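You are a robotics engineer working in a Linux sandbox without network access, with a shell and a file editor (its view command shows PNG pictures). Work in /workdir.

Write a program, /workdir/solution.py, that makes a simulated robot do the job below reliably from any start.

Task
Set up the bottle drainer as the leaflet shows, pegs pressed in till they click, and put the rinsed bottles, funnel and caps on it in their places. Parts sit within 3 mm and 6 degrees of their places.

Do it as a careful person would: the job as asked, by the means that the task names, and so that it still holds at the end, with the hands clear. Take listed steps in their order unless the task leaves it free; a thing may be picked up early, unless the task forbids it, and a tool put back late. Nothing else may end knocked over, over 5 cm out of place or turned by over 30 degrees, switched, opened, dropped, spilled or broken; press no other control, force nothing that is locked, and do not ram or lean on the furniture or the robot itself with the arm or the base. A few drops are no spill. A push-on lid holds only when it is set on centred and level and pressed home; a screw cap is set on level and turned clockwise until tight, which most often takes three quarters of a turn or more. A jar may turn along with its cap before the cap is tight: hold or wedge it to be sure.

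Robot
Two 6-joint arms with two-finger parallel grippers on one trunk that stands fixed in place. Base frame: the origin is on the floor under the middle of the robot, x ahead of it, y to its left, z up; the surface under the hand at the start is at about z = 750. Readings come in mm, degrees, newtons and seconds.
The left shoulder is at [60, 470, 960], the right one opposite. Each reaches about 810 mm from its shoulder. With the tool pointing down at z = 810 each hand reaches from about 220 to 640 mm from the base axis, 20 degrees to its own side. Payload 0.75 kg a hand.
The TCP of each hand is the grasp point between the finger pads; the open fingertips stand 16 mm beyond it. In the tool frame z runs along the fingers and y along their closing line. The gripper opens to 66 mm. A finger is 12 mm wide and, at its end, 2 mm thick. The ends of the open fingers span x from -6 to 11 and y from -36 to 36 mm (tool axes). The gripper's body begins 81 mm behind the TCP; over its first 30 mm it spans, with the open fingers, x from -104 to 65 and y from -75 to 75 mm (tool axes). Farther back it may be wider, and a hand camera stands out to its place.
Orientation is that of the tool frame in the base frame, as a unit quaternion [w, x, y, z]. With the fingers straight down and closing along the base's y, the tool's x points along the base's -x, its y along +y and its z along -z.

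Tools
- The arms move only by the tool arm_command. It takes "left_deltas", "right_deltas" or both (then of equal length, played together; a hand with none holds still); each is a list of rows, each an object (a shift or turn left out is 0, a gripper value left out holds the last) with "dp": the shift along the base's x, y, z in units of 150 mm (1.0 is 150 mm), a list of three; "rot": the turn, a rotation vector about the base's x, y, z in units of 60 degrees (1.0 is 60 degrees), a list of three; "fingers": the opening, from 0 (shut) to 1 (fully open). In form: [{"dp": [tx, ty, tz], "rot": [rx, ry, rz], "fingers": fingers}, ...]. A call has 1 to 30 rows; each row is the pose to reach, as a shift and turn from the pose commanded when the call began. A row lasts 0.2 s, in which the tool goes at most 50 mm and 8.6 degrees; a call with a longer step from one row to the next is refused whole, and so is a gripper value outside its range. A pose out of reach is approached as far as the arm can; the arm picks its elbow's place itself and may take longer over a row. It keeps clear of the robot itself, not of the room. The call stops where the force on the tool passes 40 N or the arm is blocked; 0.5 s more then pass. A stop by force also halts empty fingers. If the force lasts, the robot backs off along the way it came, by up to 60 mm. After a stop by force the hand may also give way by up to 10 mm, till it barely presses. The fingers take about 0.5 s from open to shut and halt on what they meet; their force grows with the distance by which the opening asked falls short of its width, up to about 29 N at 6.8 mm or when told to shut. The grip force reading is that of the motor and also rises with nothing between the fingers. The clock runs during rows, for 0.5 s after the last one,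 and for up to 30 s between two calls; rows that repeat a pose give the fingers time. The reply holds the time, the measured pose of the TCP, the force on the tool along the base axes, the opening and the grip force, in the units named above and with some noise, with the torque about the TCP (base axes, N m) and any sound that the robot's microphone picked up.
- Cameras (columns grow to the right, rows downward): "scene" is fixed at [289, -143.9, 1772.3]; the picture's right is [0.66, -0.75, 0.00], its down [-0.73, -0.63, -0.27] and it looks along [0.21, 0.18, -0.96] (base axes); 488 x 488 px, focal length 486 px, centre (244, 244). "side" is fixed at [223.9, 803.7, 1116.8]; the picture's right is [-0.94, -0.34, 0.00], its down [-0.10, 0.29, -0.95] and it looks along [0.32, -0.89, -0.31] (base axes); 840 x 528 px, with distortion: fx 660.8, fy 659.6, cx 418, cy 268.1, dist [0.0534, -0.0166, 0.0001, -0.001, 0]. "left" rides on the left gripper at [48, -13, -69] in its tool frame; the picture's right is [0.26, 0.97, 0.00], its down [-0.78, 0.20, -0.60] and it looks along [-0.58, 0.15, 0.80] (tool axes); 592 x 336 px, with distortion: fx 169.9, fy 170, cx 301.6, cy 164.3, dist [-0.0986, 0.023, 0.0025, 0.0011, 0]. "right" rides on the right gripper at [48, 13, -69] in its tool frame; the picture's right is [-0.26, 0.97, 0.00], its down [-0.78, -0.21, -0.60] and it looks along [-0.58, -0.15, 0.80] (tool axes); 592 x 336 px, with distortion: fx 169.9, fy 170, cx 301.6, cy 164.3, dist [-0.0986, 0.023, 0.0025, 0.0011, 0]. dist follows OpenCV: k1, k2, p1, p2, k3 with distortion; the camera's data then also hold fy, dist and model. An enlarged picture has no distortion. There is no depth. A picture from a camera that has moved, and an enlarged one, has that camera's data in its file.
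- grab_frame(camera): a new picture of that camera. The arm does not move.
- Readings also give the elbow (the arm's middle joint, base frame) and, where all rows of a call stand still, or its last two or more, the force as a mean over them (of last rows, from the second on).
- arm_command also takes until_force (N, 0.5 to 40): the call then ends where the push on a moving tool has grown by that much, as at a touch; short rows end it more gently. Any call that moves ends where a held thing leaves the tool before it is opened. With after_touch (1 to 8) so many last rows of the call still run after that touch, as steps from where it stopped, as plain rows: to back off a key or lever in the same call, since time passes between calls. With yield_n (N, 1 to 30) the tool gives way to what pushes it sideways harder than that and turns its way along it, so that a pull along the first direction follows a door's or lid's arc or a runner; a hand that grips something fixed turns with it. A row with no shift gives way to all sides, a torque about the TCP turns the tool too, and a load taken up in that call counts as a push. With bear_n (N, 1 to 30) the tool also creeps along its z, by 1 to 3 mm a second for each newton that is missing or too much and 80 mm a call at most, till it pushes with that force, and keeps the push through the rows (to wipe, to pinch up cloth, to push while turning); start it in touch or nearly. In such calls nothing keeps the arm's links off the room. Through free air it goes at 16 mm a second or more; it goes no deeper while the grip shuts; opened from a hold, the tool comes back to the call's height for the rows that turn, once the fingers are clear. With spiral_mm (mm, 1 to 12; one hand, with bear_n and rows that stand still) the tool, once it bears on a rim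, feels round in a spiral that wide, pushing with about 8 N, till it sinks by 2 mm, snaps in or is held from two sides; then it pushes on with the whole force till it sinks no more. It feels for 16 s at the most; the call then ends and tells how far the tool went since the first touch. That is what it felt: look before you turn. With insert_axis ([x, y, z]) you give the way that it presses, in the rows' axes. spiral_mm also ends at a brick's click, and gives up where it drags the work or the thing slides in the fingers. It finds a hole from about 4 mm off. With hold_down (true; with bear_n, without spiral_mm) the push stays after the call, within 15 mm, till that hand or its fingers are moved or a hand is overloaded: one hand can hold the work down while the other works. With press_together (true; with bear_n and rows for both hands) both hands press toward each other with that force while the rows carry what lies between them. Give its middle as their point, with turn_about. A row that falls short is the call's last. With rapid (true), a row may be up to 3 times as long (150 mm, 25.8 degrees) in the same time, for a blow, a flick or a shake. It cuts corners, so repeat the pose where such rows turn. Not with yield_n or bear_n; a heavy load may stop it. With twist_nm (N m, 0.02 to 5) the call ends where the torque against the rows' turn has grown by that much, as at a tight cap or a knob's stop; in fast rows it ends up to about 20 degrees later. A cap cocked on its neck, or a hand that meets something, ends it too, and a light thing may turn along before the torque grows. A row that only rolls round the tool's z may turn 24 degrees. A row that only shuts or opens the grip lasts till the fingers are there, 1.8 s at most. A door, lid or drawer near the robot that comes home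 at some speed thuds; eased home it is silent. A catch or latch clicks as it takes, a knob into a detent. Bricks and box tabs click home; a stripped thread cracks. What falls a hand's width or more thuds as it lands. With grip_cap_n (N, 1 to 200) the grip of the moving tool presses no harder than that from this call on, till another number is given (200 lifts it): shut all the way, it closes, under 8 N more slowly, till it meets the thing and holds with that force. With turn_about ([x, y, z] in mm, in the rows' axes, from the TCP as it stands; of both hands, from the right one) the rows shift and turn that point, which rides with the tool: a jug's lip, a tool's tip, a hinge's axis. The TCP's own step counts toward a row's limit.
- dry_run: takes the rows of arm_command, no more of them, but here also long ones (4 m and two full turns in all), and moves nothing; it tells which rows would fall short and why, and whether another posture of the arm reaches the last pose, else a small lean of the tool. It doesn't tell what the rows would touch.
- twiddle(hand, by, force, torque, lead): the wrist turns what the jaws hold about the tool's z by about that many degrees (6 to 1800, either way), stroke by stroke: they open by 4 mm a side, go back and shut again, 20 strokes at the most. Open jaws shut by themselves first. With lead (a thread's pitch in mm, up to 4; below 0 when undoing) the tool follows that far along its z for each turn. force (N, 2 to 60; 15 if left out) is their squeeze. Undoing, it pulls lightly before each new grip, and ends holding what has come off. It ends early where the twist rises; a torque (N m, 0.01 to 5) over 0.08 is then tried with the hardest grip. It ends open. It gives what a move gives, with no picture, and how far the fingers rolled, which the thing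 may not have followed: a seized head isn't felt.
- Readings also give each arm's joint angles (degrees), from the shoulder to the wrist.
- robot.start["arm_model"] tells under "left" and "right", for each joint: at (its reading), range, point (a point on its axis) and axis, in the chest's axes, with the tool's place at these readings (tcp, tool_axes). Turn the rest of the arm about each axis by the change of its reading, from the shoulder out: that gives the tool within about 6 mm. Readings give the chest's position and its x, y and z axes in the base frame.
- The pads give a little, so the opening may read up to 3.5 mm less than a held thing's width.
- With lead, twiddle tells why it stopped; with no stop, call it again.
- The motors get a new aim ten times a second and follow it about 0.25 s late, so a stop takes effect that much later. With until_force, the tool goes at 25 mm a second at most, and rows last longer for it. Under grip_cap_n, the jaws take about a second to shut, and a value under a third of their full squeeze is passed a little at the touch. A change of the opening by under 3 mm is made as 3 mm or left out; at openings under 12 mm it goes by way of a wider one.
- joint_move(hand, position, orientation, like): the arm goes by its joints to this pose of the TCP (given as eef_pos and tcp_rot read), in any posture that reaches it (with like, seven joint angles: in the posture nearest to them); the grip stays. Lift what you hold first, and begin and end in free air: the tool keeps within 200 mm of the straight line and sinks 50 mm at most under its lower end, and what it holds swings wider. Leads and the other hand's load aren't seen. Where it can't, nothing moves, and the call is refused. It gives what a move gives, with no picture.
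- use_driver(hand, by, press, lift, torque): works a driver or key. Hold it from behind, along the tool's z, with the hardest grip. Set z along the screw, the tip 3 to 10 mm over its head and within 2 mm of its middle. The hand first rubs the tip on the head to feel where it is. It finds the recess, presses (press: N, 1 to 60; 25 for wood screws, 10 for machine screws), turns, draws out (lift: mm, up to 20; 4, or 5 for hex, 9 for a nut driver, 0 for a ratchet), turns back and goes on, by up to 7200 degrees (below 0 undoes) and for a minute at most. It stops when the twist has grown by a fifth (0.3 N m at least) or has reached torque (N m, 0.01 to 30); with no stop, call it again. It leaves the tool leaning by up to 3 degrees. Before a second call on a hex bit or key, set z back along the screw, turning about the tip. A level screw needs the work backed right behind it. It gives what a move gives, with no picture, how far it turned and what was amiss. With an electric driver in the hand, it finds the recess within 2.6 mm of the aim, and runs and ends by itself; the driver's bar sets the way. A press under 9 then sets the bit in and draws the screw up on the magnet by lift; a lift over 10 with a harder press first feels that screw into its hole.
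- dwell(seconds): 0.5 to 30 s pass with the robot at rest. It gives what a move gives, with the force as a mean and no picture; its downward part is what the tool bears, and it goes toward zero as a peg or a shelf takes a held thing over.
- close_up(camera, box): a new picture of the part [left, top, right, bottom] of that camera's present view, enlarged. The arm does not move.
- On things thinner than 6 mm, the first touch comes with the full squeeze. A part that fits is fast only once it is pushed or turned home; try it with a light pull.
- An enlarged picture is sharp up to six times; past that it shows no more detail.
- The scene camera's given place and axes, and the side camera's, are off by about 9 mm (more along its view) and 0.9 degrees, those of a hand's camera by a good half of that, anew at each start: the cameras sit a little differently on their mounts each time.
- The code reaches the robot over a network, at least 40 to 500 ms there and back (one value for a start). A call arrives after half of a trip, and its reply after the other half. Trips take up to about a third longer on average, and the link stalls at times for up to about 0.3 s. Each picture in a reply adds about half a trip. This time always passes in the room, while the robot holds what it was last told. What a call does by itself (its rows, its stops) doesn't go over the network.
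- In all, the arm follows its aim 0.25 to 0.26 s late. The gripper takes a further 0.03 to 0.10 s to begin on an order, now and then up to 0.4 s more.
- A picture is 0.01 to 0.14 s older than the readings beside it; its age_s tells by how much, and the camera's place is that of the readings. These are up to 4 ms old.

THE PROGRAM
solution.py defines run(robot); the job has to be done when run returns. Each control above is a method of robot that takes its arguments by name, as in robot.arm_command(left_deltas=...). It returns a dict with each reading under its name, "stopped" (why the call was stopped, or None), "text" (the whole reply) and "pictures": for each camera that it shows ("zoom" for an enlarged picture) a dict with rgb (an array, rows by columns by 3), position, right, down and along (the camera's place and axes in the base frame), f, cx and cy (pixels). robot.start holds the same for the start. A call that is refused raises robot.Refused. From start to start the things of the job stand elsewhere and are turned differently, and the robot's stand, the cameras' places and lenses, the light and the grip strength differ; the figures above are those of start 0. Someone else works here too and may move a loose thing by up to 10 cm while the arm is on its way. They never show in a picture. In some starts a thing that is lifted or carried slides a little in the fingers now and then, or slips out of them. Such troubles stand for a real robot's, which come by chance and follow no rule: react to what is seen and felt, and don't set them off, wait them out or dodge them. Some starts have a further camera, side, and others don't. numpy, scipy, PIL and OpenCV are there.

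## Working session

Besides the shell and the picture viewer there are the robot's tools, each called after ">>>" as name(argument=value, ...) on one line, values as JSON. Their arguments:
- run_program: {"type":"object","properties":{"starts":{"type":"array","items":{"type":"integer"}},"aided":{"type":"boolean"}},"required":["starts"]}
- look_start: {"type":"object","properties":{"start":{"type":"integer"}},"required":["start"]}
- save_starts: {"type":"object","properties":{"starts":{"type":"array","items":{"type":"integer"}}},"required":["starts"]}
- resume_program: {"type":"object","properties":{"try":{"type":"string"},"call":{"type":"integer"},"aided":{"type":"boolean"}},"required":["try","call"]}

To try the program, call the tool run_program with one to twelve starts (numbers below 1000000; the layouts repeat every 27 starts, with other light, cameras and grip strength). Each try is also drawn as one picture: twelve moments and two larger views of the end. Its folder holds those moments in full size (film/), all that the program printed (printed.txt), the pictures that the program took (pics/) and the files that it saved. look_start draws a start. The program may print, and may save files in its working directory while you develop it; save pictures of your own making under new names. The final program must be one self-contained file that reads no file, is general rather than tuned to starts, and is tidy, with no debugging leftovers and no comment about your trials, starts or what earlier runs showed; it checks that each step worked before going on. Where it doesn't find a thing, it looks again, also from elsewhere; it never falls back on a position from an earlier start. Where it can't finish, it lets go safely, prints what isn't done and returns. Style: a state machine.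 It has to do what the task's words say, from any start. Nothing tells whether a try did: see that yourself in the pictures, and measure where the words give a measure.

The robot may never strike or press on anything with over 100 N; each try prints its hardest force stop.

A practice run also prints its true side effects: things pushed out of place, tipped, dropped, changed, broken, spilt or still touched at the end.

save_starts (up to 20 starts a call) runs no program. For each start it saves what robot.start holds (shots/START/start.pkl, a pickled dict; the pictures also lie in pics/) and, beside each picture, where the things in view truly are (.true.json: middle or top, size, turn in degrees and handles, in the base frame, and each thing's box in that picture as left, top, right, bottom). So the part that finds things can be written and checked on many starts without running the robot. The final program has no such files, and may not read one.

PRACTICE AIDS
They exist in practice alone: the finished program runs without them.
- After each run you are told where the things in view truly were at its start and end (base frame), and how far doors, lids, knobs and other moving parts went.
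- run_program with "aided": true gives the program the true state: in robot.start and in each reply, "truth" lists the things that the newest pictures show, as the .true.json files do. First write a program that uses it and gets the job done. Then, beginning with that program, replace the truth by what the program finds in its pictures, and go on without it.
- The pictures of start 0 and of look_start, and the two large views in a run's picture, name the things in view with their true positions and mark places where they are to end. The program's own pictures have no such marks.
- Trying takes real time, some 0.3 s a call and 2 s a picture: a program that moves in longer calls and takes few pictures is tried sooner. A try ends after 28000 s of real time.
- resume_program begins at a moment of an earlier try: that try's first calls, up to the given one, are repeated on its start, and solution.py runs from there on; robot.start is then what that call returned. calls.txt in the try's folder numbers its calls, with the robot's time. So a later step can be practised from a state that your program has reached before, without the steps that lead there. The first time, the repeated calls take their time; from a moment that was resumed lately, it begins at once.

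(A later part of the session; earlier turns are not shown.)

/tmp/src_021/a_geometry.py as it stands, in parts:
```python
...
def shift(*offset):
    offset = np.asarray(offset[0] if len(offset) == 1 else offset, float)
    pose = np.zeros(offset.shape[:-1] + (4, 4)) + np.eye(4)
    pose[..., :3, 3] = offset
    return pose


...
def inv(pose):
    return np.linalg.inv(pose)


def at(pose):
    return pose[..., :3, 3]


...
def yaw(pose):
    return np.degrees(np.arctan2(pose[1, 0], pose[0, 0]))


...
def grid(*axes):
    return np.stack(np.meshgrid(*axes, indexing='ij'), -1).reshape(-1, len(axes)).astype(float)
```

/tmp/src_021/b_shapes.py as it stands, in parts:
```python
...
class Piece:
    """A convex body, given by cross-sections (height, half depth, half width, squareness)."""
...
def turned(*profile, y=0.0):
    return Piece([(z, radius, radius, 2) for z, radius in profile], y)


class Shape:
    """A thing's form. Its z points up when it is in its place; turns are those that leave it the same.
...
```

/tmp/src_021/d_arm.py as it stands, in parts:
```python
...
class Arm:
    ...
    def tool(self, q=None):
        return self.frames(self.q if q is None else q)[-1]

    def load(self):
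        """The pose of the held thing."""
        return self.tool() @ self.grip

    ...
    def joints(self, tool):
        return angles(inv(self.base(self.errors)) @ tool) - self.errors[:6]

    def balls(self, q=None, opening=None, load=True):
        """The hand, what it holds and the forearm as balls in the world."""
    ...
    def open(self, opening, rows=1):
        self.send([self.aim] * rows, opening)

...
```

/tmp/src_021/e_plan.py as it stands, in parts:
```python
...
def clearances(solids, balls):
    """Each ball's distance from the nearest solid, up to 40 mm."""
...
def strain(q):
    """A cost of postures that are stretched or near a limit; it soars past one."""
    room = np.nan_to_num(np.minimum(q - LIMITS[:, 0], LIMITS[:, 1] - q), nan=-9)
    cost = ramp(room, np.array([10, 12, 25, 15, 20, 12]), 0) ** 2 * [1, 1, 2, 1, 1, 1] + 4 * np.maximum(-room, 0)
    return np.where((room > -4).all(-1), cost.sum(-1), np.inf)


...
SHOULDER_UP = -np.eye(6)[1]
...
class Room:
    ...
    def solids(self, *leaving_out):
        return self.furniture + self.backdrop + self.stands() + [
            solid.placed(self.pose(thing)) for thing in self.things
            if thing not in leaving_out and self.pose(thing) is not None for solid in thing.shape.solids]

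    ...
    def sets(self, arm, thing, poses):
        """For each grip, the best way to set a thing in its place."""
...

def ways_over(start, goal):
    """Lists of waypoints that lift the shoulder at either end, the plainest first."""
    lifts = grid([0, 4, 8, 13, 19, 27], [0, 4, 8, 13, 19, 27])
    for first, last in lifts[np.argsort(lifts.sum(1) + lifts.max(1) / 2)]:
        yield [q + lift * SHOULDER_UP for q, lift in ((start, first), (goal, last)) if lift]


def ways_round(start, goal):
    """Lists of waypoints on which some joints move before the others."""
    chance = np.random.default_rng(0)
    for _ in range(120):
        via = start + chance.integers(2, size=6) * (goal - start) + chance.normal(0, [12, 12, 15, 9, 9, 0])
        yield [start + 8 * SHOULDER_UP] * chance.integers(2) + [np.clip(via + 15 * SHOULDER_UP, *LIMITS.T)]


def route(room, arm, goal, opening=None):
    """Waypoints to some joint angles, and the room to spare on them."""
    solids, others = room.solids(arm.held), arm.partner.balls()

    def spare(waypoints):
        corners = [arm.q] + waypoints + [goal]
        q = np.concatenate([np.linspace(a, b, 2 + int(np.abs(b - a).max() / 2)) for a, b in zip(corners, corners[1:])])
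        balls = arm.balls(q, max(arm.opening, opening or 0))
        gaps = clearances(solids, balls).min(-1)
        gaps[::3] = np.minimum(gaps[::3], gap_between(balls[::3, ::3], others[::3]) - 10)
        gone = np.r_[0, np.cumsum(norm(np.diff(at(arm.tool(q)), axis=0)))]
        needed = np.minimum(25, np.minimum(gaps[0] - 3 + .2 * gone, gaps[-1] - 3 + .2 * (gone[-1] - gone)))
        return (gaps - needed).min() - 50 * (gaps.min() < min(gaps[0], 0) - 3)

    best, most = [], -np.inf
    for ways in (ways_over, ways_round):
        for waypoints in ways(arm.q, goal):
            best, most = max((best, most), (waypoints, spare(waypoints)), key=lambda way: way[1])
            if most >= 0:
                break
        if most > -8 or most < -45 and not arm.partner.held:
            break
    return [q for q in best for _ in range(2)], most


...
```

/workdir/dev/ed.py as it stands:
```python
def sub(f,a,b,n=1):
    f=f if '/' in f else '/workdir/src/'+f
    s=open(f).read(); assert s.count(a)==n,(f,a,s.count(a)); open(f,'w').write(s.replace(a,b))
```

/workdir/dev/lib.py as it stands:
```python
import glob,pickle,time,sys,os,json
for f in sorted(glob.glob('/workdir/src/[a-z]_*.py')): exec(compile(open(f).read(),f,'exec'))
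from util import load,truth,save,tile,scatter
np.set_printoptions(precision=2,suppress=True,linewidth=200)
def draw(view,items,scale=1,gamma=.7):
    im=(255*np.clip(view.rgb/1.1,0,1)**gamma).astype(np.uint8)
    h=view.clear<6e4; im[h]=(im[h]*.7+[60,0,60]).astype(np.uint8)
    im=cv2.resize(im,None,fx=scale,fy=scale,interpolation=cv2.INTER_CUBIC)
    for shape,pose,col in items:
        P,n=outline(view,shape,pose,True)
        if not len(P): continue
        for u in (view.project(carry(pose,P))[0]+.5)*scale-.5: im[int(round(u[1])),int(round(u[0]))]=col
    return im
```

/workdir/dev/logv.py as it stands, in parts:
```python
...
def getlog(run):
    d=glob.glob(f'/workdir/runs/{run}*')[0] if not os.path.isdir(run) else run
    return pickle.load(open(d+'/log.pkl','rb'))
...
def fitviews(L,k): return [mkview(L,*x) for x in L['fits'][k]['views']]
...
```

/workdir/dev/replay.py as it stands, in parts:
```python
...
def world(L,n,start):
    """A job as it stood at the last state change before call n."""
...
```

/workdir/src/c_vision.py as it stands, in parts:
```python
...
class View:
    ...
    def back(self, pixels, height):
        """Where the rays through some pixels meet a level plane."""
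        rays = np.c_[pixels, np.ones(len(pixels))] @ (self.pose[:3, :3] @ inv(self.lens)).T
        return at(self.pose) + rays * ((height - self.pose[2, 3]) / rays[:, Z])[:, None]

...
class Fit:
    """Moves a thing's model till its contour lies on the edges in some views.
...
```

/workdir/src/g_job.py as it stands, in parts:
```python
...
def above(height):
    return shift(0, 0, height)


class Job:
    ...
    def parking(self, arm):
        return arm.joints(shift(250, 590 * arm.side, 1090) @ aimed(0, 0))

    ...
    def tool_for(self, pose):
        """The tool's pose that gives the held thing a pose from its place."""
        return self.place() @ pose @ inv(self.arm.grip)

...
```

```bash
cd /workdir/dev; export OMP_NUM_THREADS=1 OPENBLAS_NUM_THREADS=1; cat > /tmp/r63.py <<'EOF'
from replay import *
L=getlog('021_start63'); j=world(L,549,63)
for a in j.arms:
    c=[c for c in L['calls'] if c['n']<=548 and c['h']==a.name][-1]; a.q=c['q']; a.opening=c['opening']
a=j.right; j.arm=a; t=j.thing; room=j.room
print(a.q,at(a.tool()),j.left.q)
sol=room.solids(t); B=a.balls()
g=np.array([clearances([s],B) for s in sol]); k=np.argsort(g.min(1))[:4]
for i in k: print(i,g[i].min(),B[g[i].argmin()],g[i].argmin(),len(B),at(sol[i].pose),sol[i].half)
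cost,_,grip,drop=room.sets(a,t,inv(a.grip)[None])[0]; a.grip=inv(grip); goal=a.joints(j.tool_for(above(32))); print(cost,goal)
print(route(room,a,goal))
for lift in (0,2,4,8,13,19,27):
    B=a.balls(a.q+lift*SHOULDER_UP); print(lift,clearances(sol,B).min(),at(a.tool(a.q+lift*SHOULDER_UP)))
EOF
PYTHONPATH=. python /tmp/r63.py
```

```text
Traceback (most recent call last):
  File "/tmp/r63.py", line 1, in <module>
    from replay import *
  File "/workdir/dev/replay.py", line 2, in <module>
    from fin import *
  File "/workdir/dev/fin.py", line 2, in <module>
    from logv import *
  File "/workdir/dev/logv.py", line 2, in <module>
    from lib import *
  File "/workdir/dev/lib.py", line 2, in <module>
    for f in sorted(glob.glob('/workdir/src/[a-z]_*.py')): exec(compile(open(f).read(),f,'exec'))
                                                           ~~~~^^^^^^^^^^^^^^^^^^^^^^^^^^^^^^^^^^
  File "/workdir/src/a_geometry.py", line 8, in <module>
    import cv2
ModuleNotFoundError: No module named 'cv2'
```

```bash
cd /workdir/dev; export OMP_NUM_THREADS=1 OPENBLAS_NUM_THREADS=1; echo $PYTHONPATH; cp /tmp/r63.py r63.py; python r63.py; grep -n "best_of" ../src/*.py
```

```text
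[ 14.74  19.81 120.09  -5.79  22.41  21.81] [ 452.37 -376.47  799.82] [ 33.72 -24.95 108.62  -1.89  94.93  27.11]
3 10.979348462312458 [ 462.87 -379.22  784.11    4.  ] 103 153 [ 652.65 -344.69  792.5 ] [175.  142.5  42.5]
10 28.432992007478283 [ 441.86 -376.58  784.02    4.  ] 109 153 [ 411.74 -346.45  758.  ] [  2. 131.   8.]
0 29.99257479632263 [ 443.66 -382.33  783.99    4.  ] 110 153 [600.   0. 675.] [500. 900.  75.]
9 36.351816760217666 [ 441.86 -376.58  784.02    4.  ] 109 153 [ 309.81 -350.27  752.  ] [104. 131.   2.]
0.6666433344424677 [ 60.27  34.88  84.71 -12.05  47.73  54.86]
([array([ 14.74,   6.81, 120.09,  -5.79,  22.41,  21.81]), array([ 14.74,   6.81, 120.09,  -5.79,  22.41,  21.81]), array([ 60.27,  21.88,  84.71, -12.05,  47.73,  54.86]), array([ 60.27,  21.88,  84.71, -12.05,  47.73,  54.86])], np.float64(-70.02474110110258))
0 10.979348462312515 [ 452.37 -376.47  799.82]
2 5.2975462866050975 [ 457.52 -375.03  813.97]
4 0.10884279642968409 [ 462.18 -373.71  828.3 ]
8 3.5187354103822983 [ 470.05 -371.47  857.42]
13 38.239650213357535 [ 477.1 -369.4  894.5]
19 40.0 [ 481.39 -368.03  939.64]
27 40.0 [ 479.99 -368.09 1000.08]
../src/c_vision.py:213:def best_of(fits, merit, enough):
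../src/f_eyes.py:75:        return best_of((self.fit(views, thing, *start) for start in starts), merit, .85)
../src/f_eyes.py:107:        return best_of((self.fit_deck(view, pose, spread, 12) for pose in guesses), lambda fit: fit.support, .92)
```

```bash
cd /workdir/dev; export OMP_NUM_THREADS=1 OPENBLAS_NUM_THREADS=1; cat > /tmp/e.py <<'EOF'
import sys; sys.path.insert(0,'.')
from ed import sub
sub('e_plan.py','''def ways_over(start, goal):
    """Lists of waypoints that lift the shoulder at either end, the plainest first."""
    lifts = grid([0, 4, 8, 13, 19, 27], [0, 4, 8, 13, 19, 27])
    for first, last in lifts[np.argsort(lifts.sum(1) + lifts.max(1) / 2)]:
        yield [q + lift * SHOULDER_UP for q, lift in ((start, first), (goal, last)) if lift]


def ways_round(start, goal):''','''def exits(arm, q):
    """Costs and waypoints of getting clear from a posture: by the shoulder, straight up or straight back."""
    tool, steps = arm.tool(q), [(lift, q + lift * SHOULDER_UP) for lift in (4, 8, 13, 19, 27)]
    for far in (50, 100):
        postures = arm.joints(np.array([shift(0, 0, far) @ tool, tool @ shift(0, 0, -far)]))
        steps += [(far / 3, step) for step in postures if strain(step) < 4 and np.abs(step - q).max() < 30]
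    return [(0, [])] + [(cost, [step]) for cost, step in steps]


def ways_over(arm, goal):
    """Lists of waypoints that get clear at either end, the plainest first."""
    ways = [(a + b + max(a, b) / 2, first + last) for a, first in exits(arm, arm.q) for b, last in exits(arm, goal)]
    return [waypoints for _, waypoints in sorted(ways, key=lambda way: way[0])]


def ways_round(arm, goal):''')
sub('e_plan.py','''    chance = np.random.default_rng(0)
    for _ in range(120):''','''    start, chance = arm.q, np.random.default_rng(0)
    for _ in range(120):''')
sub('e_plan.py','ways(arm.q, goal)','ways(arm, goal)')
EOF
python /tmp/e.py; cat >> r63.py <<'EOF'
j.left.q=j.parking(j.left); t0=time.time(); print(route(room,a,goal),time.time()-t0)
EOF
python r63.py | tail -1; for s in 74 66 80 68; do echo $s; grep -n "seated .* bottle\|== let_go .* bottle\|== review" ../runs/021_start$s/trace.txt | sed 's/  */ /g; s/cpu.*//' | cut -c1-130; done
```

```text
([array([ 15.77,   3.3 , 120.59,  -3.49,  38.41,  19.9 ]), array([ 15.77,   3.3 , 120.59,  -3.49,  38.41,  19.9 ]), array([ 60.27,  15.88,  84.71, -12.05,  47.73,  54.86]), array([ 60.27,  15.88,  84.71, -12.05,  47.73,  54.86])], np.float64(1.7560710482242357)) 1.0511066913604736
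74
690:[424 567] == let_go green bottle right h105 tilt45 head5 roll0 
696:[429 571] seated green bottle sup 0.98/277 [ 1.4 0.2 0. 0.2 -0.5 -1.4]
751:[468 633] == let_go pink bottle right h92 tilt65 head7 roll0 
757:[473 636] seated pink bottle sup 0.92/341 [ 0.8 -0.5 0.1 -0. -0.2 -1.5]
804:[515 702] == let_go purple bottle right h68 tilt65 head7 roll0 
810:[520 706] seated purple bottle sup 0.96/371 [ 0.6 0.3 -0. -0.1 -0.7 -2.4]
857:[555 756] == let_go orange bottle right h68 tilt54 head7 roll0 
863:[560 760] seated orange bottle sup 0.95/342 [-0.1 0.2 0.5 0.1 0.2 1.1]
918:[604 828] == let_go yellow bottle right h69 tilt62 head8 roll0 
924:[609 832] seated yellow bottle sup 0.93/358 [ 1.4 -0.5 -0.5 0. -0.8 -3.1]
1196:[755 1014] == review None 
1208:[760 1021] seated green bottle sup 0.98/397 [ 0.4 -0.4 0. -0. -0.1 -7.4]
1210:[760 1021] seated pink bottle sup 0.98/462 [ 1.2 -0.2 -0.2 0.1 -0.2 -1. ]
1212:[760 1021] seated purple bottle sup 0.96/531 [ 1. 0.2 -0.3 -0.2 -0.8 -1.6]
1214:[760 1021] seated orange bottle sup 0.94/532 [-0. -0.1 -0.2 -0.1 -0. 0.4]
1216:[760 1021] seated yellow bottle sup 0.95/497 [ 1.3 -1. -0.7 -0.2 -0.6 -3.1]
66
516:[360 690] == let_go green bottle right h107 tilt64 head7 roll0 
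522:[365 695] seated green bottle sup 0.89/403 [ 1. 0.6 0.1 0.4 -0.1 -0.1]
562:[398 757] == let_go pink bottle left h94 tilt75 head9 roll0 
568:[403 764] seated pink bottle sup 0.97/460 [ 0.1 -0.5 -0.5 0.1 0. -0.9]
630:[440 826] == let_go purple bottle left h70 tilt65 head9 roll180 
636:[445 830] seated purple bottle sup 0.93/497 [ 1. -1.1 0.1 0.2 -0.1 0.8]
676:[477 887] == let_go orange bottle left h37 tilt56 head10 roll180 
682:[482 893] seated orange bottle sup 0.94/488 [-0.2 0.7 0.7 0.2 0. -0.3]
729:[521 978] == let_go yellow bottle right h70 tilt65 head6 roll0 
735:[526 985] seated yellow bottle sup 0.92/426 [-1.4 0.1 0.6 -0.2 0.5 -2.2]
980:[694 1275] == review None 
987:[699 1286] seated green bottle sup 0.92/421 [ 2. 1. -0.7 0.7 -0.9 -0.8]
989:[699 1286] seated pink bottle sup 0.96/458 [-0. -0.1 0.3 0.3 0.1 -0.8]
991:[699 1286] seated purple bottle sup 0.93/477 [ 1.2 -1.2 -0.1 -0.2 -0.3 -0.1]
993:[699 1286] seated orange bottle sup 0.96/459 [ 0.2 0.8 -0.1 0.2 -0.1 1.4]
995:[699 1286] seated yellow bottle sup 0.89/516 [-1.2 0.6 0.1 0.3 0.6 -6. ]
80
556:[391 579] == let_go green bottle right h106 tilt65 head9 roll0 
562:[396 582] seated green bottle sup 0.95/396 [-0.1 -0.3 0.4 -0.1 -0.3 -0.1]
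609:[435 644] == let_go pink bottle right h107 tilt66 head6 roll0 
615:[440 647] seated pink bottle sup 0.94/376 [ 0.2 0.7 0.3 0.3 -0.3 -1.6]
668:[492 723] == let_go purple bottle right h68 tilt65 head7 roll0 
674:[497 727] seated purple bottle sup 0.94/496 [ 0.7 0.5 0.1 -0. -0.2 -2.6]
714:[526 778] == let_go orange bottle left h69 tilt74 head8 roll0 
720:[531 781] seated orange bottle sup 0.94/447 [ 0.4 1. -0.2 -0.2 -0.3 0.5]
768:[569 840] == let_go yellow bottle right h67 tilt63 head7 roll0 
774:[574 844] seated yellow bottle sup 0.95/433 [-0.5 -0.2 0.4 -0.4 -0.2 -2.1]
1052:[727 1037] == review None 
1063:[732 1043] seated green bottle sup 0.97/472 [ 0.2 -0.1 -0.1 -0.1 -0.7 0.8]
1065:[732 1043] seated pink bottle sup 0.97/414 [ 0.7 0.2 -0.4 -0.1 -0.4 -1.3]
1067:[732 1043] seated purple bottle sup 0.97/534 [ 1.3 0.2 -0.3 -0.3 -0.5 -3.6]
1069:[732 1043] seated orange bottle sup 0.97/510 [ 0.7 1.1 -0.8 -0.1 -0.6 0.5]
1071:[732 1043] seated yellow bottle sup 0.97/534 [-0.3 -0.7 0.1 -0.8 -0.4 -4.5]
68
576:[380 620] == let_go green bottle right h105 tilt36 head8 roll0 
582:[385 624] seated green bottle sup 0.92/298 [ 0.1 0.5 0.7 0.4 -0.4 0. ]
630:[422 689] == let_go pink bottle right h106 tilt65 head7 roll0 
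636:[427 692] seated pink bottle sup 0.94/369 [ 1.3 0.7 0.7 0.5 -0.3 -1.3]
683:[465 761] == let_go purple bottle right h68 tilt65 head8 roll0 
689:[470 766] seated purple bottle sup 0.95/428 [ 0.4 0.5 0.4 0.2 -0.6 -2.5]
729:[507 830] == let_go orange bottle left h70 tilt74 head9 roll0 
735:[512 834] seated orange bottle sup 0.94/457 [-0.1 0.5 0.1 -0.3 0.3 1.8]
782:[552 901] == let_go yellow bottle right h69 tilt64 head7 roll0 
788:[557 905] seated yellow bottle sup 0.95/421 [-0.8 0.2 0.5 0. -0.2 -2. ]
1040:[715 1124] == review None 
1047:[720 1132] seated green bottle sup 0.94/404 [-0.4 -1. 0. -0.1 -0.7 -0. ]
1049:[720 1132] seated pink bottle sup 0.96/454 [ 0.9 0.1 -0. 0.4 -0.3 -1.7]
1051:[720 1132] seated purple bottle sup 0.95/519 [ 0.6 0.9 0.3 0.5 -0.9 -2.6]
1053:[720 1132] seated orange bottle sup 0.95/524 [ 0.2 0.8 -0. 0.1 -0.2 -0.2]
1055:[720 1132] seated yellow bottle sup 0.95/483 [-0.2 0.1 0. 0.1 -1. -4.2]
```

```bash
cd /workdir/dev; export OMP_NUM_THREADS=1 OPENBLAS_NUM_THREADS=1; cat > yawt.py <<'EOF'
from logv import *
for d in sorted(sum((glob.glob(f'/workdir/runs/{r}*') for r in sys.argv[1:]),[])):
    L=pickle.load(open(d+'/log.pkl','rb')); S=L['states']; ks=sorted(S); print(d[-11:])
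    for col in('green','pink','purple','orange','yellow'):
        k0=[k for k in ks if S[k]['state']=='check' and S[k]['thing']==col+' bottle']
        if not k0: continue
        out=[];last=None; dy=None
        for v in L['views']:
            tr=v['truth'] or []; dd=[t for t in tr if t['name']=='bottle drainer']; dy=dd[0]['yaw'] if dd else dy
            b=[t for t in tr if t['name']==f'rinsed {col} bottle']
            if v['n']>k0[-1] and b:
                y=round((b[0]['yaw']-dy+90)%180-90)
                if y!=last:
                    st=S[max(k for k in ks if k<v['n'])]; out.append(f"{v['n']}:{st['state'][:5]}/{(st['thing'] or '')[:6]} {y}"); last=y
        if abs(float(out[0].split()[-1])-last)>=2: print('  ',col,' | '.join(out))
EOF
python yawt.py 021 019
```

```text
019_start32
019_start34
019_start36
019_start38
019_start39
019_start41
   green 396:check/green  0 | 747:recov/yellow 3
019_start43
019_start44
019_start47
019_start48
019_start49
019_start50
021_start59
021_start63
021_start65
021_start66
021_start68
021_start70
021_start71
021_start74
021_start75
021_start78
021_start79
021_start80
```

```bash
cd /workdir/dev; export OMP_NUM_THREADS=1 OPENBLAS_NUM_THREADS=1; python - <<'EOF'
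from logv import *
L=getlog('021_start74')
for v in L['views']:
    if v['n']>420 and v['camera']=='scene':
        tr=v['truth'] or []
        print(v['n'],[(t['name'][7:12],t['yaw'],t['tilt']) for t in tr if 'bottle' in t['name'] and t['centre'][2]>800 and 'rinsed' in t['name']])
EOF
```

```text
422 [('green', -95.0, 179)]
427 [('green', -95.0, 180)]
449 [('pink ', -90.0, 180), ('green', -95.0, 180)]
454 [('pink ', -90.0, 180), ('green', -95.0, 180)]
458 [('pink ', -89.0, 180), ('green', -95.0, 180)]
466 [('pink ', -88.0, 180), ('green', -95.0, 180)]
471 [('pink ', -88.0, 180), ('green', -95.0, 180)]
494 [('pink ', -88.0, 180), ('green', -95.0, 180), ('purpl', -91.0, 180)]
499 [('pink ', -88.0, 180), ('green', -95.0, 180), ('purpl', -89.0, 179)]
503 [('pink ', -88.0, 180), ('green', -95.0, 180), ('purpl', -90.0, 179)]
513 [('pink ', -88.0, 180), ('green', -95.0, 180), ('purpl', -89.0, 180)]
518 [('pink ', -88.0, 180), ('green', -95.0, 180), ('purpl', -89.0, 179)]
539 [('pink ', -88.0, 180), ('green', -95.0, 180), ('orang', -90.0, 179), ('purpl', -89.0, 179)]
543 [('pink ', -88.0, 180), ('green', -95.0, 180), ('orang', -89.0, 180), ('purpl', -89.0, 179)]
547 [('pink ', -88.0, 180), ('green', -95.0, 180), ('orang', -87.0, 180), ('purpl', -89.0, 179)]
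553 [('pink ', -88.0, 180), ('green', -95.0, 180), ('orang', -87.0, 180), ('purpl', -89.0, 179)]
558 [('pink ', -88.0, 180), ('green', -95.0, 180), ('orang', -87.0, 180), ('purpl', -89.0, 179)]
582 [('pink ', -88.0, 180), ('green', -95.0, 180), ('orang', -87.0, 180), ('purpl', -89.0, 179), ('yello', -90.0, 179)]
586 [('pink ', -88.0, 180), ('green', -95.0, 180), ('orang', -87.0, 180), ('purpl', -89.0, 179), ('yello', -89.0, 179)]
590 [('pink ', -88.0, 180), ('green', -95.0, 180), ('orang', -87.0, 180), ('purpl', -89.0, 179), ('yello', -88.0, 178)]
602 [('pink ', -88.0, 180), ('green', -95.0, 180), ('orang', -87.0, 180), ('purpl', -89.0, 179), ('yello', -88.0, 179)]
607 [('pink ', -88.0, 180), ('green', -95.0, 180), ('orang', -87.0, 180), ('purpl', -89.0, 179), ('yello', -88.0, 180)]
613 [('pink ', -88.0, 180), ('green', -95.0, 180), ('orang', -87.0, 180), ('purpl', -89.0, 179), ('yello', -88.0, 180)]
614 [('pink ', -88.0, 180), ('green', -95.0, 180), ('orang', -87.0, 180), ('purpl', -89.0, 179), ('yello', -88.0, 180)]
617 [('pink ', -88.0, 180), ('green', -95.0, 180), ('orang', -87.0, 180), ('purpl', -89.0, 179), ('yello', -88.0, 180)]
618 [('pink ', -88.0, 180), ('green', -95.0, 180), ('orang', -87.0, 180), ('purpl', -89.0, 179), ('yello', -88.0, 180)]
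619 [('pink ', -88.0, 180), ('green', -95.0, 180), ('orang', -87.0, 180), ('purpl', -89.0, 179), ('yello', -88.0, 180)]
620 [('pink ', -88.0, 180), ('green', -95.0, 180), ('orang', -87.0, 180), ('purpl', -89.0, 179), ('yello', -88.0, 180)]
621 [('pink ', -88.0, 180), ('green', -95.0, 180), ('orang', -87.0, 180), ('purpl', -89.0, 179), ('yello', -88.0, 180)]
630 [('pink ', -88.0, 180), ('green', -95.0, 180), ('orang', -87.0, 180), ('purpl', -89.0, 179), ('yello', -88.0, 180)]
635 [('pink ', -88.0, 180), ('green', -95.0, 180), ('orang', -87.0, 180), ('purpl', -89.0, 179), ('yello', -88.0, 180)]
641 [('pink ', -88.0, 180), ('green', -95.0, 180), ('orang', -87.0, 180), ('purpl', -89.0, 179), ('yello', -88.0, 180)]
646 [('pink ', -88.0, 180), ('green', -95.0, 180), ('orang', -87.0, 180), ('purpl', -89.0, 179), ('yello', -88.0, 180)]
658 [('pink ', -88.0, 180), ('green', -95.0, 180), ('orang', -87.0, 180), ('purpl', -89.0, 179), ('yello', -88.0, 180)]
662 [('pink ', -88.0, 180), ('green', -95.0, 180), ('orang', -87.0, 180), ('purpl', -89.0, 179), ('yello', -88.0, 180)]
670 [('pink ', -88.0, 180), ('green', -95.0, 180), ('orang', -87.0, 180), ('purpl', -89.0, 179), ('yello', -88.0, 180)]
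675 [('pink ', -88.0, 180), ('green', -95.0, 180), ('orang', -87.0, 180), ('purpl', -89.0, 179), ('yello', -88.0, 180)]
685 [('pink ', -88.0, 180), ('green', -95.0, 180), ('orang', -87.0, 180), ('purpl', -89.0, 179), ('yello', -88.0, 180)]
689 [('pink ', -88.0, 180), ('green', -95.0, 180), ('orang', -87.0, 180), ('purpl', -89.0, 179), ('yello', -88.0, 180)]
697 [('pink ', -88.0, 180), ('green', -95.0, 180), ('orang', -87.0, 180), ('purpl', -89.0, 179), ('yello', -88.0, 180)]
702 [('pink ', -88.0, 180), ('green', -95.0, 180), ('orang', -87.0, 180), ('purpl', -89.0, 179), ('yello', -88.0, 180)]
713 [('pink ', -88.0, 180), ('green', -95.0, 180), ('orang', -87.0, 180), ('purpl', -89.0, 179), ('yello', -88.0, 180)]
717 [('pink ', -88.0, 180), ('green', -95.0, 180), ('orang', -87.0, 180), ('purpl', -89.0, 179), ('yello', -88.0, 180)]
722 [('pink ', -88.0, 180), ('green', -95.0, 180), ('orang', -87.0, 180), ('purpl', -89.0, 179), ('yello', -88.0, 180)]
727 [('pink ', -88.0, 180), ('green', -95.0, 180), ('orang', -87.0, 180), ('purpl', -89.0, 179), ('yello', -88.0, 180)]
737 [('pink ', -88.0, 180), ('green', -95.0, 180), ('orang', -87.0, 180), ('purpl', -89.0, 179), ('yello', -88.0, 180)]
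742 [('pink ', -88.0, 180), ('green', -95.0, 180), ('orang', -87.0, 180), ('purpl', -89.0, 179), ('yello', -88.0, 180)]
748 [('pink ', -88.0, 180), ('green', -95.0, 180), ('orang', -87.0, 180), ('purpl', -89.0, 179), ('yello', -88.0, 180)]
753 [('pink ', -88.0, 180), ('green', -95.0, 180), ('orang', -87.0, 180), ('purpl', -89.0, 179), ('yello', -88.0, 180)]
758 [('pink ', -88.0, 180), ('green', -95.0, 180), ('orang', -87.0, 180), ('purpl', -89.0, 179), ('yello', -88.0, 180)]
```

```bash
cd /workdir/dev; export OMP_NUM_THREADS=1 OPENBLAS_NUM_THREADS=1; sed -n '/^class Shape/,/^def leaflet/p' ../src/b_shapes.py | head -130; cat > yawb.py <<'EOF'
from replay import *
R=[]
for d in sorted(sum((glob.glob(f'/workdir/runs/{r}*') for r in sys.argv[1:]),[])):
    L=pickle.load(open(d+'/log.pkl','rb')); S=L['states']; ks=sorted(S); seen=set()
    for k,f in enumerate(L['fits']):
        st=S[max(x for x in ks if x<f['n'])]
        if 'BOTTLE' in f['shape'] and st['state'] in('check','review') and (f['n'],f['colour']) not in seen:
            seen.add((f['n'],f['colour'])); sh=globals()[f['shape']]; V=fitviews(L,k)
            for v,db in zip(V,f['doubts']): v.doubt=db
            tr=[t for x in f['views'] for t in L['views'][x[0]]['truth'] or [] if t['name']==f"rinsed {f['colour']} bottle"]
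            if not tr: continue
            g=Fit(V,sh,f['colour'],f['guess'],[3,3,2,3,3,12],None,3)
            e=lambda p:(yaw(p)-tr[0]['yaw'])%180-90
            az=[np.degrees(np.arctan2(*(at(inv(g.pose)@v.pose))[1::-1])) for v in V[1:]]; az=[abs((a+90)%180-90) for a in az]
            R.append([st['state']=='review',e(f['guess']),e(f['pose']),e(g.pose),np.sqrt(g.doubts[5,5]),*az,(tr[0]['yaw']-yaw(st['deck']))%180-90])
            if abs(R[-1][3])>2.5 or abs(R[-1][-1])>3.5: print(d[-11:],k,st['state'],f['colour'],np.array(R[-1][1:]).round(1),flush=True)
R=np.array(R)
for r in(0,1):
    Q=R[R[:,0]==r]; print(r,len(Q),'mean',Q[:,1:].mean(0),'sd',Q[:,1:].std(0))
Q=R[R[:,0]==0]
for lo,hi in((0,30),(30,60),(60,75),(75,91)):
    q=Q[(Q[:,5]>=lo)&(Q[:,5]<hi)]
    if len(q): print(lo,hi,len(q),q[:,1:5].mean(0),q[:,1:5].std(0))
EOF
python yawb.py 021 019
```

```text
class Shape:
    """A thing's form. Its z points up when it is in its place; turns are those that leave it the same.

    marks are level edges within its contour: points, and directions from the light side to the dark one.
    """

    def __init__(self, kind, pieces, turns, width=0.0, marks=None):
        self.kind, self.pieces, self.width, self.marks = kind, pieces, width, marks
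        self.size_doubt = {'bottle': .015, 'cap': .015, 'funnel': .01, 'peg': .01, 'rail': .005}.get(kind, 0)
        self.turns = spin(Z, np.arange(turns) * 360.0 / turns)
        self.round, self.soft = turns > 2, kind in ('bottle', 'cap')
        self.solids = [solid for piece in pieces for solid in piece.solids]
        self.balls = np.concatenate([piece.balls for piece in pieces])
        self.corners = np.concatenate([piece.corners for piece in pieces])
        self.top = self.corners[:, Z].max()
        self.middle = (self.corners.min(0) + self.corners.max(0)) / 2

    def apart(self, first, second):
        """How far the thing's surface moves at most from one pose to another."""
        return norm(carry(first, self.corners) - carry(second, self.corners)).max()

    def labelled(self, points):
        """Which of some points on the surface a label may cover."""
        return ((self.kind == 'bottle') & (points[:, Z] > 32) & (points[:, Z] < self.top - 9)
                & (np.abs(points[:, Y]) < .4 * self.width))


def ring_marks(centre, radius, way, count=16):
    out = spin(Z, np.arange(count) * 360 / count)[:, :3, X]
    return np.c_[centre + radius * out, way * out]


def peg(length):
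    return Shape('peg', [turned((-12, 2.8), (-10, 3.9), (0, 3.9)), turned((0, 8), (3, 8), (6.5, 4.6)),
                         turned((6, 4.6), (length - 4.5, 4.6), (length, 2.7))], 24, 9)


def bottle(length, depth, width):
    a, b = depth / 2, width / 2
    body = Piece([(12.4, 11.5, 11.5, 2), (18.7, a - 1, b - 3.6, 2.3), (27, a, b, 2.55),
                  (length - 2, a, b, 2.55), (length, a - 2, b - 2, 2.55)])
    return Shape('bottle', [turned((0, 11.5), (13, 11.5)), body], 2, width)


def deck_marks():
    """The edges of the print on the deck."""
    rings = [ring_marks(hole, radius, way) for hole in HOLES for radius, way in ((10.2, -1), (8, 1), (4.4, -1))]
    lines = [grid(np.linspace(-32, 80, 10), [y - 2 * way], [0], [0], [way], [0])
             for y in np.outer([1, -1], [27.8, 41, 54.2]).ravel() for way in (1, -1)]
    return np.concatenate(rings + lines)


def rail_marks():
    """The long edges of the rail's top."""
    return np.concatenate([grid([16.8 * way], np.arange(-105, 106, 5), [RAIL_HEIGHT], [way], [0], [0])
                           for way in (1, -1)])


HOLES = grid([58, -8], [82, 0, -82], [0])
STUDS = [88.0, 44.0, 0.0, -44.0, -88.0]
TROUGH_X, TROUGH_DEPTH, RAIL_HEIGHT = -70.0, 8.0, 16.0
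DRAINER = Shape('drainer', [Slab(98.2, 128.2, 0, 5)], 1, 11, deck_marks())
LONG_PEG, SHORT_PEG = peg(132), peg(96)
BIG_BOTTLE, SMALL_BOTTLE = bottle(121, 34.4, 48), bottle(85, 31.4, 40)
FUNNEL = Shape('funnel', [turned((0, 28.5), (6, 28.5), (38, 9)), turned((37, 9), (66, 9))], 24, 18)
CAP = Shape('cap', [turned((0, 14.7), (16.5, 14.7), (18, 13.3))], 24, 29.5, ring_marks([0, 0, 18], 13.3, 1, 56))
RAIL = Shape('rail', [Slab(16.8, 109.8, 0, RAIL_HEIGHT, whole=True)]
             + [turned((16, 7), (26, 7), (29, 5), y=y) for y in STUDS], 2, 14, rail_marks())
HOLDER = Shape('holder', [Slab(13, 118, -16, 0)], 2)
PARTS_TRAY = Shape('tray', [Slab(104, 131, -12, 0)], 2)
BOTTLE_TRAY = Shape('tray', [Slab(154, 123, -12, 0)], 2)
TRAY_RIM, HOLDER_TOP, MOUTH_HEIGHT = 766.0, 770.0, 14.0


class Thing:
    """A part of the job.

    place is where it belongs on the deck, on top of base, and seat where it was put there. While it is loose,
    pose is where it lies, and slot a peg's spot along the holder.
    """

    def __init__(self, name, shape, colour, place, base=None):
        self.name, self.shape, self.colour, self.place, self.base = name, shape, colour, place, base
        self.pose = self.seat = self.slot = None
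        self.done, self.clicked, self.tries = False, False, 0

    def miss(self):
        """How far the seat is from the place, in mm and in degrees."""
        off = inv(self.place) @ self.seat
        ends = np.outer([0, self.shape.top], [0, 0, 1])
        turn = np.degrees(np.arccos(min(off[Z, Z], 1)))
        if not self.shape.round:
            turn = norm(untwist(off @ self.shape.turns)[:, 3:]).min()
        return norm(carry(off, ends) - ends).max(), turn

    def within(self, limits):
        return bool(np.less(self.miss(), limits).all())


def leaflet():
019_start38 452 check orange [ 1.2  2.   2.7  1.2 66.   2.1 -0.8]
019_start41 397 check orange [ 1.3  1.8  2.5  1.6 63.1 13.7 -1.9]
019_start41 455 check yellow [ 4.4  3.7 -0.3  2.1 89.4  7.2 -3.9]
019_start41 487 check yellow [ 4.6  6.  -3.8  2.4 86.8 11.7 -4.9]
019_start41 527 check yellow [ 7.6  9.8 -0.   2.8 87.6  9.4 -7.9]
019_start41 555 check yellow [ 9.8 -0.9 -3.9  1.9 83.8 15.6 -9.9]
019_start43 353 check green [ 3.8  2.7 -1.7  1.  78.   9.  -4.3]
019_start43 416 check orange [ 2.2  4.2  4.3  1.8 71.3 13.  -2.3]
019_start43 558 review green [ 2.7  0.1 -0.2  1.1 52.7 49.7 -4.3]
019_start44 420 check green [ 4.7  1.8  0.9  1.2 82.2  3.  -5. ]
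019_start44 703 review green [ 1.8  0.2  0.1  1.1 52.8 23.8 -5. ]
019_start49 639 review purple [-1.7 -2.8 -2.8  1.3 33.  63.9 -1.2]
021_start59 743 review yellow [-0.4 -2.2 -2.5  1.3 61.4 56.5 -1.2]
021_start66 389 check yellow [ 3.1  1.1 -6.5  1.3 74.1  6.1 -3.3]
021_start66 528 review yellow [ 1.1 -2.7 -3.9  1.2 52.8 65.6 -3.3]
021_start68 395 check orange [ 0.6  2.4  3.   1.4 63.4 13.  -0.6]
021_start68 417 check yellow [ 3.7  1.6  1.   1.3 70.9  2.5 -3.6]
021_start68 554 review yellow [ 1.6 -0.6 -1.2  1.3 67.9 42.  -3.6]
021_start70 543 check orange [ 1.   3.   3.6  1.5 72.1 11.9 -1.1]
021_start74 414 check green [ 7.9  6.7  4.   3.1 12.9  2.2 -8.1]
021_start74 518 check yellow [ 0.9 -2.  -2.6  1.4 70.5  0.5 -1.1]
021_start74 686 review green [ 6.7  0.7 -0.4  1.1 52.1 30.3 -8.1]
021_start75 331 check green [ 2.3  3.4  3.5  1.1 68.3  1.1 -1.9]
021_start75 558 review yellow [ 2.2 -1.7 -2.8  1.5 44.7 50.8 -1.9]
021_start79 413 check yellow [ 2.8  4.1  4.5  1.3 69.1  4.7 -2.6]
0 109 mean [ 1.23  0.44  0.05  1.26 74.92  5.95 -1.3 ] sd [ 1.76  1.81  1.74  0.38 10.48  5.75  1.81]
1 94 mean [ 0.33 -0.11 -0.18  1.19 43.45 46.95 -1.15] sd [ 1.55  1.15  1.24  0.16 14.12 14.72  1.46]
0 30 1 [7.91 6.72 3.99 3.09] [0. 0. 0. 0.]
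30 60 3 [-0.06  0.15  0.3   1.17] [0.82 0.89 0.98 0.06]
60 75 58 [ 0.99  0.14 -0.03  1.21] [1.09 1.52 1.99 0.22]
75 91 47 [1.46 0.69 0.05 1.3 ] [2.12 1.91 1.32 0.44]
```

```bash
cd /workdir/dev; export OMP_NUM_THREADS=1 OPENBLAS_NUM_THREADS=1; sed -n '/^class Piece/,/^class Slab/p' ../src/b_shapes.py | head -50; cat > yawc.py <<'EOF'
from replay import *
size=sys.argv[1]; C=[]
for d in sorted(sum((glob.glob(f'/workdir/runs/{r}*') for r in ('019','021')),[])):
    L=pickle.load(open(d+'/log.pkl','rb')); S=L['states']; ks=sorted(S); seen=set()
    for k,f in enumerate(L['fits']):
        st=S[max(x for x in ks if x<f['n'])]
        if f['shape']==size+'_BOTTLE' and st['state'] in('check','review') and (f['n'],f['colour']) not in seen:
            seen.add((f['n'],f['colour'])); V=fitviews(L,k)
            for v,db in zip(V,f['doubts']): v.doubt=db
            tr=[t for x in f['views'] for t in L['views'][x[0]]['truth'] or [] if t['name']==f"rinsed {f['colour']} bottle"]
            if tr and f['support']>.85: C.append((V,f['colour'],f['pose'],tr[0]['yaw'],st['state']=='review',(tr[0]['yaw']-yaw(st['deck']))%180-90))
for col in set(c[1] for c in C): y=[c[5] for c in C if c[1]==col and c[4]]; print(col,'true yaw',np.median(y).round(1),np.std(y).round(1),np.sort(y).round(0))
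def mk(length,depth,width,p):
    a,b=depth/2,width/2
    body=Piece([(12.4,11.5,11.5,2),(18.7,a-1,b-3.6,2.3),(27,a,b,p),(length-2,a,b,p),(length,a-2,b-2,p)])
    return Shape('bottle',[turned((0,11.5),(13,11.5)),body],2,width)
L0,D0,W0=(121,34.4,48) if size=='BIG' else (85,31.4,40)
for dd,dw,p in [(0,0,2.55),(-.8,0,2.55),(.8,0,2.55),(0,-.8,2.55),(0,.8,2.55),(0,0,2.3),(0,0,2.8),(0,0,3.1)]:
    sh=mk(L0,D0+dd,W0+dw,p); R=[]
    for V,col,pose,ty,rev,_ in C:
        g=Fit(V,sh,col,pose,[3,3,2,3,3,12],None,2.5); R.append([rev,(yaw(g.pose)-ty)%180-90,g.support])
    R=np.array(R); print(dd,dw,p,'check rms %.2f review rms %.2f support %.3f'%(np.sqrt((R[R[:,0]==0,1]**2).mean()),np.sqrt((R[R[:,0]==1,1]**2).mean()),R[:,2].mean()),flush=True)
EOF
(python yawc.py BIG > /tmp/big.txt 2>&1 &); python yawc.py SMALL; sleep 3; cat /tmp/big.txt
```

```text
class Piece:
    """A convex body, given by cross-sections (height, half depth, half width, squareness)."""

    def __init__(self, sections, y=0.0):
        angle = np.radians(np.arange(0, 360, 7.5))
        circle = np.c_[np.cos(angle), np.sin(angle)]
        rings = [np.c_[circle / np.linalg.norm(circle, power, axis=1)[:, None] * [a, b] + [0, y], z + 0 * angle]
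                 for z, a, b, power in sections]
        self.corners = np.concatenate(rings)
        self.solids, self.balls = [], []
        for low, high in zip(sections, sections[1:]):
            cuts = np.linspace(low, high, 2 + int(abs(high[2] - low[2]) // 7))
            for (z0, a0, b0, _), (z1, a1, b1, power) in zip(cuts, cuts[1:]):
                a, b = max(a0, a1), max(b0, b1)
                self.solids.append(Solid(shift(0, y, (z0 + z1) / 2), (a, b, (z1 - z0) / 2), a * min(1, 2.2 / power)))
        heights, depths, widths = np.array(sections, float).T[:3]
        for z in np.linspace(heights[0], heights[-1], 2 + int(np.ptp(heights) // 7)):
            a, b = np.interp(z, heights, depths), np.interp(z, heights, widths)
            size = min(a, 4.0)
            count = 1 if b < 6 else int(b // 2) + 4
            turn = np.arange(count) * 2 * np.pi / count
            size = a if count == 1 else size
            height = np.clip(z, heights[0] + size, max(heights[-1] - size, heights[0] + size))
            self.balls += [((a - size) * np.cos(t), y + (b - size) * np.sin(t), height, size) for t in turn]


class Slab:
yellow true yaw -1.3 1.0 [-4. -3. -3. -3. -3. -2. -2. -1. -1. -1. -1. -1. -1. -1. -1. -1. -1. -1.]
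purple true yaw -1.3 1.0 [-3. -3. -3. -2. -2. -2. -2. -2. -1. -1. -1. -1. -1. -1. -1. -0. -0. -0.  1.]
orange true yaw -0.8 1.0 [-2. -2. -2. -2. -1. -1. -1. -1. -1. -1. -1. -1. -0. -0.  0.  0.  1.  1.  1.]
0 0 2.55 check rms 1.91 review rms 1.45 support 0.934
-0.8 0 2.55 check rms 2.67 review rms 1.82 support 0.935
0.8 0 2.55 check rms 1.96 review rms 1.43 support 0.927
0 -0.8 2.55 check rms 2.08 review rms 1.80 support 0.934
0 0.8 2.55 check rms 1.84 review rms 1.30 support 0.922
0 0 2.3 check rms 3.80 review rms 2.60 support 0.925
0 0 2.8 check rms 1.56 review rms 1.37 support 0.926
0 0 3.1 check rms 2.33 review rms 2.96 support 0.901
green true yaw -0.8 2.4 [-8. -5. -4. -2. -2. -2. -2. -1. -1. -1. -0. -0. -0.  0.  0.  0.  1.  1.  3.]
pink true yaw -0.8 1.0 [-2. -2. -2. -1. -1. -1. -1. -1. -1. -1. -1. -1. -0.  0.  0.  1.  1.  1.  1.]
0 0 2.55 check rms 1.34 review rms 0.94 support 0.936
-0.8 0 2.55 check rms 2.36 review rms 1.17 support 0.939
0.8 0 2.55 check rms 0.98 review rms 0.83 support 0.930
0 -0.8 2.55 check rms 1.51 review rms 1.02 support 0.936
0 0.8 2.55 check rms 1.30 review rms 0.94 support 0.933
0 0 2.3 check rms 3.25 review rms 1.61 support 0.916
0 0 2.8 check rms 0.92 review rms 0.97 support 0.934
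0 0 3.1 check rms 1.45 review rms 2.16 support 0.917
```

```bash
cd /workdir/dev; export OMP_NUM_THREADS=1 OPENBLAS_NUM_THREADS=1; for s in 70 74 68 79 80 65; do echo "--- $s"; grep -v "fit#\|settle" ../runs/021_start$s/trace.txt | grep -B5 -A1 "TROUBLE press" | grep -v "^--\|== rec\|TROUBLE\|== press" | sed 's/  */ /g; s/cpu.*//' | cut -c1-150; done
```

```text
--- 70
[80 182] steer left err [-0.69 0.59 -2.16 0.35 0.2 0.09]
[81 183] creep 1 [-0.9 1. -2.2] -> [-0.2 0.1 -1.8 0.2 0. -0. ]
[84 183] measure slide 0.2 offset [-0.3 0. 15.3] top [-0.1 -0.3] turn [ 0.1 0.1 -0. ]
[85 186] push 3 offset [ 2.05 -1.56 11.14] F [-5.7, 5.5, 10.8]
[146 275] steer right err [-2.04 -0.26 -2.37 -0.36 0.31 0.26]
[148 277] creep 2 [-2.4 -0.7 -2.4] -> [-0.1 -0.4 -1.3 -0. 0.1 -0.1]
[151 277] measure slide 0.5 offset [ 0.1 -0.6 16.1] top [ 0.5 -0.5] turn [-0. 0.2 -0.1]
[152 280] push 3 offset [ 3.18 2.56 12.48] F [-0.9, -1.2, 9.8]
[181 305] steer right err [-0.7 0.87 0.13 -0.03 0.16 0.08]
[187 311] creep 6 [-0.9 0.8 0.1] -> [ 0.8 0.1 2.4 0.2 -0.2 0.1]
[190 311] measure slide 0.4 offset [ 0.6 -0.2 19.6] top [ 0.4 -0.7] turn [ 0.2 -0.1 0.1]
[191 314] push 3 offset [ 2.82 1.33 12.54] F [-7.5, -5.3, 11.0]
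[210 330] measure slide 0.5 offset [ 1. 0.4 17.6] top [1. 0.5] turn [-0. 0. 0.2]
[215 336] creep 5 [1. 0.4 0.6] -> [ 0.2 -0.1 -2.2 -0.2 0.1 -0.1]
[218 336] measure slide 0.2 offset [ 0.3 0. 14.9] top [0.6 0.6] turn [-0.2 0.1 -0.1]
[219 339] push 3 offset [ 0.74 2.45 11.99] F [-3.2, -1.9, 11.1]
[229 348] steer right err [-0.5 0.9 0.18 0.09 -0.04 0.14]
[234 353] creep 5 [-0.5 1. 0.2] -> [-0. -0.2 -1.6 -0.3 0. -0.1]
[237 353] measure slide 0.8 offset [ 0.1 -0. 16.1] top [0.2 0.7] turn [-0.3 0. -0.1]
[238 356] push 3 offset [ 2.23 3.44 12.49] F [-3.2, -1.8, 10.0]
--- 74
[49 100] steer right err [-2.06 0.43 -3.39 -0.23 0.32 0.27]
[50 101] creep 1 [-2.4 0.2 -3.4] -> [-0.1 -0.6 -2.8 -0.1 0.2 0.1]
[53 101] measure slide 0.4 offset [-0.3 -0.8 14.4] top [ 0.2 -0.5] turn [-0.2 0.2 0.1]
[54 104] push 3 offset [ 3.4 0.44 10.97] F [4.2, 1.8, 10.6]
[64 112] steer right err [-0.82 1.69 2.76 -0.17 0.13 0.27]
[70 118] creep 6 [-1. 1.5 2.8] -> [-0.9 0.3 -2.1 -0.1 0.2 -0.1]
[73 118] measure slide 0.2 offset [-0.9 0.2 14.9] top [-0.4 0.3] turn [-0. 0.2 -0.1]
[74 120] push 3 offset [ 1.51 2.38 10.98] F [-7.2, -5.1, 9.6]
[130 181] steer right err [-1.46 0.34 -0.84 -0.21 0.3 0.26]
[132 183] creep 2 [-1.8 0.1 -0.9] -> [-0.2 -0.3 -1.3 0. 0.2 -0.1]
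[135 183] measure slide 0.1 offset [-0.2 -0.4 15.8] top [ 0.3 -0.4] turn [ 0. 0.2 -0.1]
[136 186] push 3 offset [ 3.13 0.6 11.89] F [-3.8, -1.6, 10.2]
--- 68
[106 184] measure slide 0.6 offset [ 1.6 -0.4 16.5] top [ 1.9 -0.6] turn [0. 0.2 0.1]
[110 190] creep 4 [ 1.6 -0.2 -0.5] -> [-0.1 -0.3 -2.4 -0.2 0.3 0.3]
[113 190] measure slide 0.4 offset [-0. 0.1 14.8] top [0.8 0.2] turn [-0.1 0.4 0.3]
[114 194] push 3 offset [ 3.81 3.36 11.59] F [10.9, 4.1, 11.5]
[247 400] steer right err [-1.1 -0.46 -1.19 -0.28 0.09 -0.14]
[250 404] creep 3 [-1.2 -0.7 -1.2] -> [ 0.1 -0.1 -1.2 -0.3 0.1 -0.1]
[253 404] measure slide 0.4 offset [ 0.2 0.1 16.2] top [0.4 0.3] turn [-0.2 0.1 -0.1]
[254 407] push 3 offset [ 3.64 2.25 11.68] F [-0.8, -0.8, 13.1]
--- 79
[115 198] steer right err [-0.52 0.05 -1.49 0.01 0.39 -0.02]
[117 200] creep 2 [-1. 0.1 -1.5] -> [ 0.4 0.3 -1.1 -0.1 -0. 0.2]
[120 200] measure slide 0.4 offset [ 0.7 0.4 15.9] top [0.7 0.4] turn [0. 0. 0.2]
[121 203] push 3 offset [ 3.55 0.78 11.72] F [-2.0, -1.0, 14.4]
--- 80
[94 157] steer right err [-2.32 -1.12 -4.67 -0.36 0.47 0.22]
[95 158] creep 1 [-2.9 -1.5 -4.7] -> [-0.1 -0.2 -2.5 -0.1 0.3 -0.1]
[98 158] measure slide 0.5 offset [ 0.3 -0.3 14.5] top [ 1. -0.2] turn [-0. 0.3 -0.1]
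[99 161] push 3 offset [ 2.51 1.01 11.89] F [-2.9, -2.1, 11.5]
--- 65
[338 691] steer right err [-0.72 -0.32 0.43 0.23 -0.03 -0.03]
[344 698] creep 6 [-0.7 -0.1 0.4] -> [ 0.3 -0.5 -1.2 -0.3 0.2 -0.2]
[347 698] measure slide 0.8 offset [ 0.6 0.1 16. ] top [ 0.7 -0.8] turn [ 0.5 0.1 -0.2]
[348 702] push 3 offset [ 2.6 1.77 11.83] F [-2.4, -6.1, 8.9]
```

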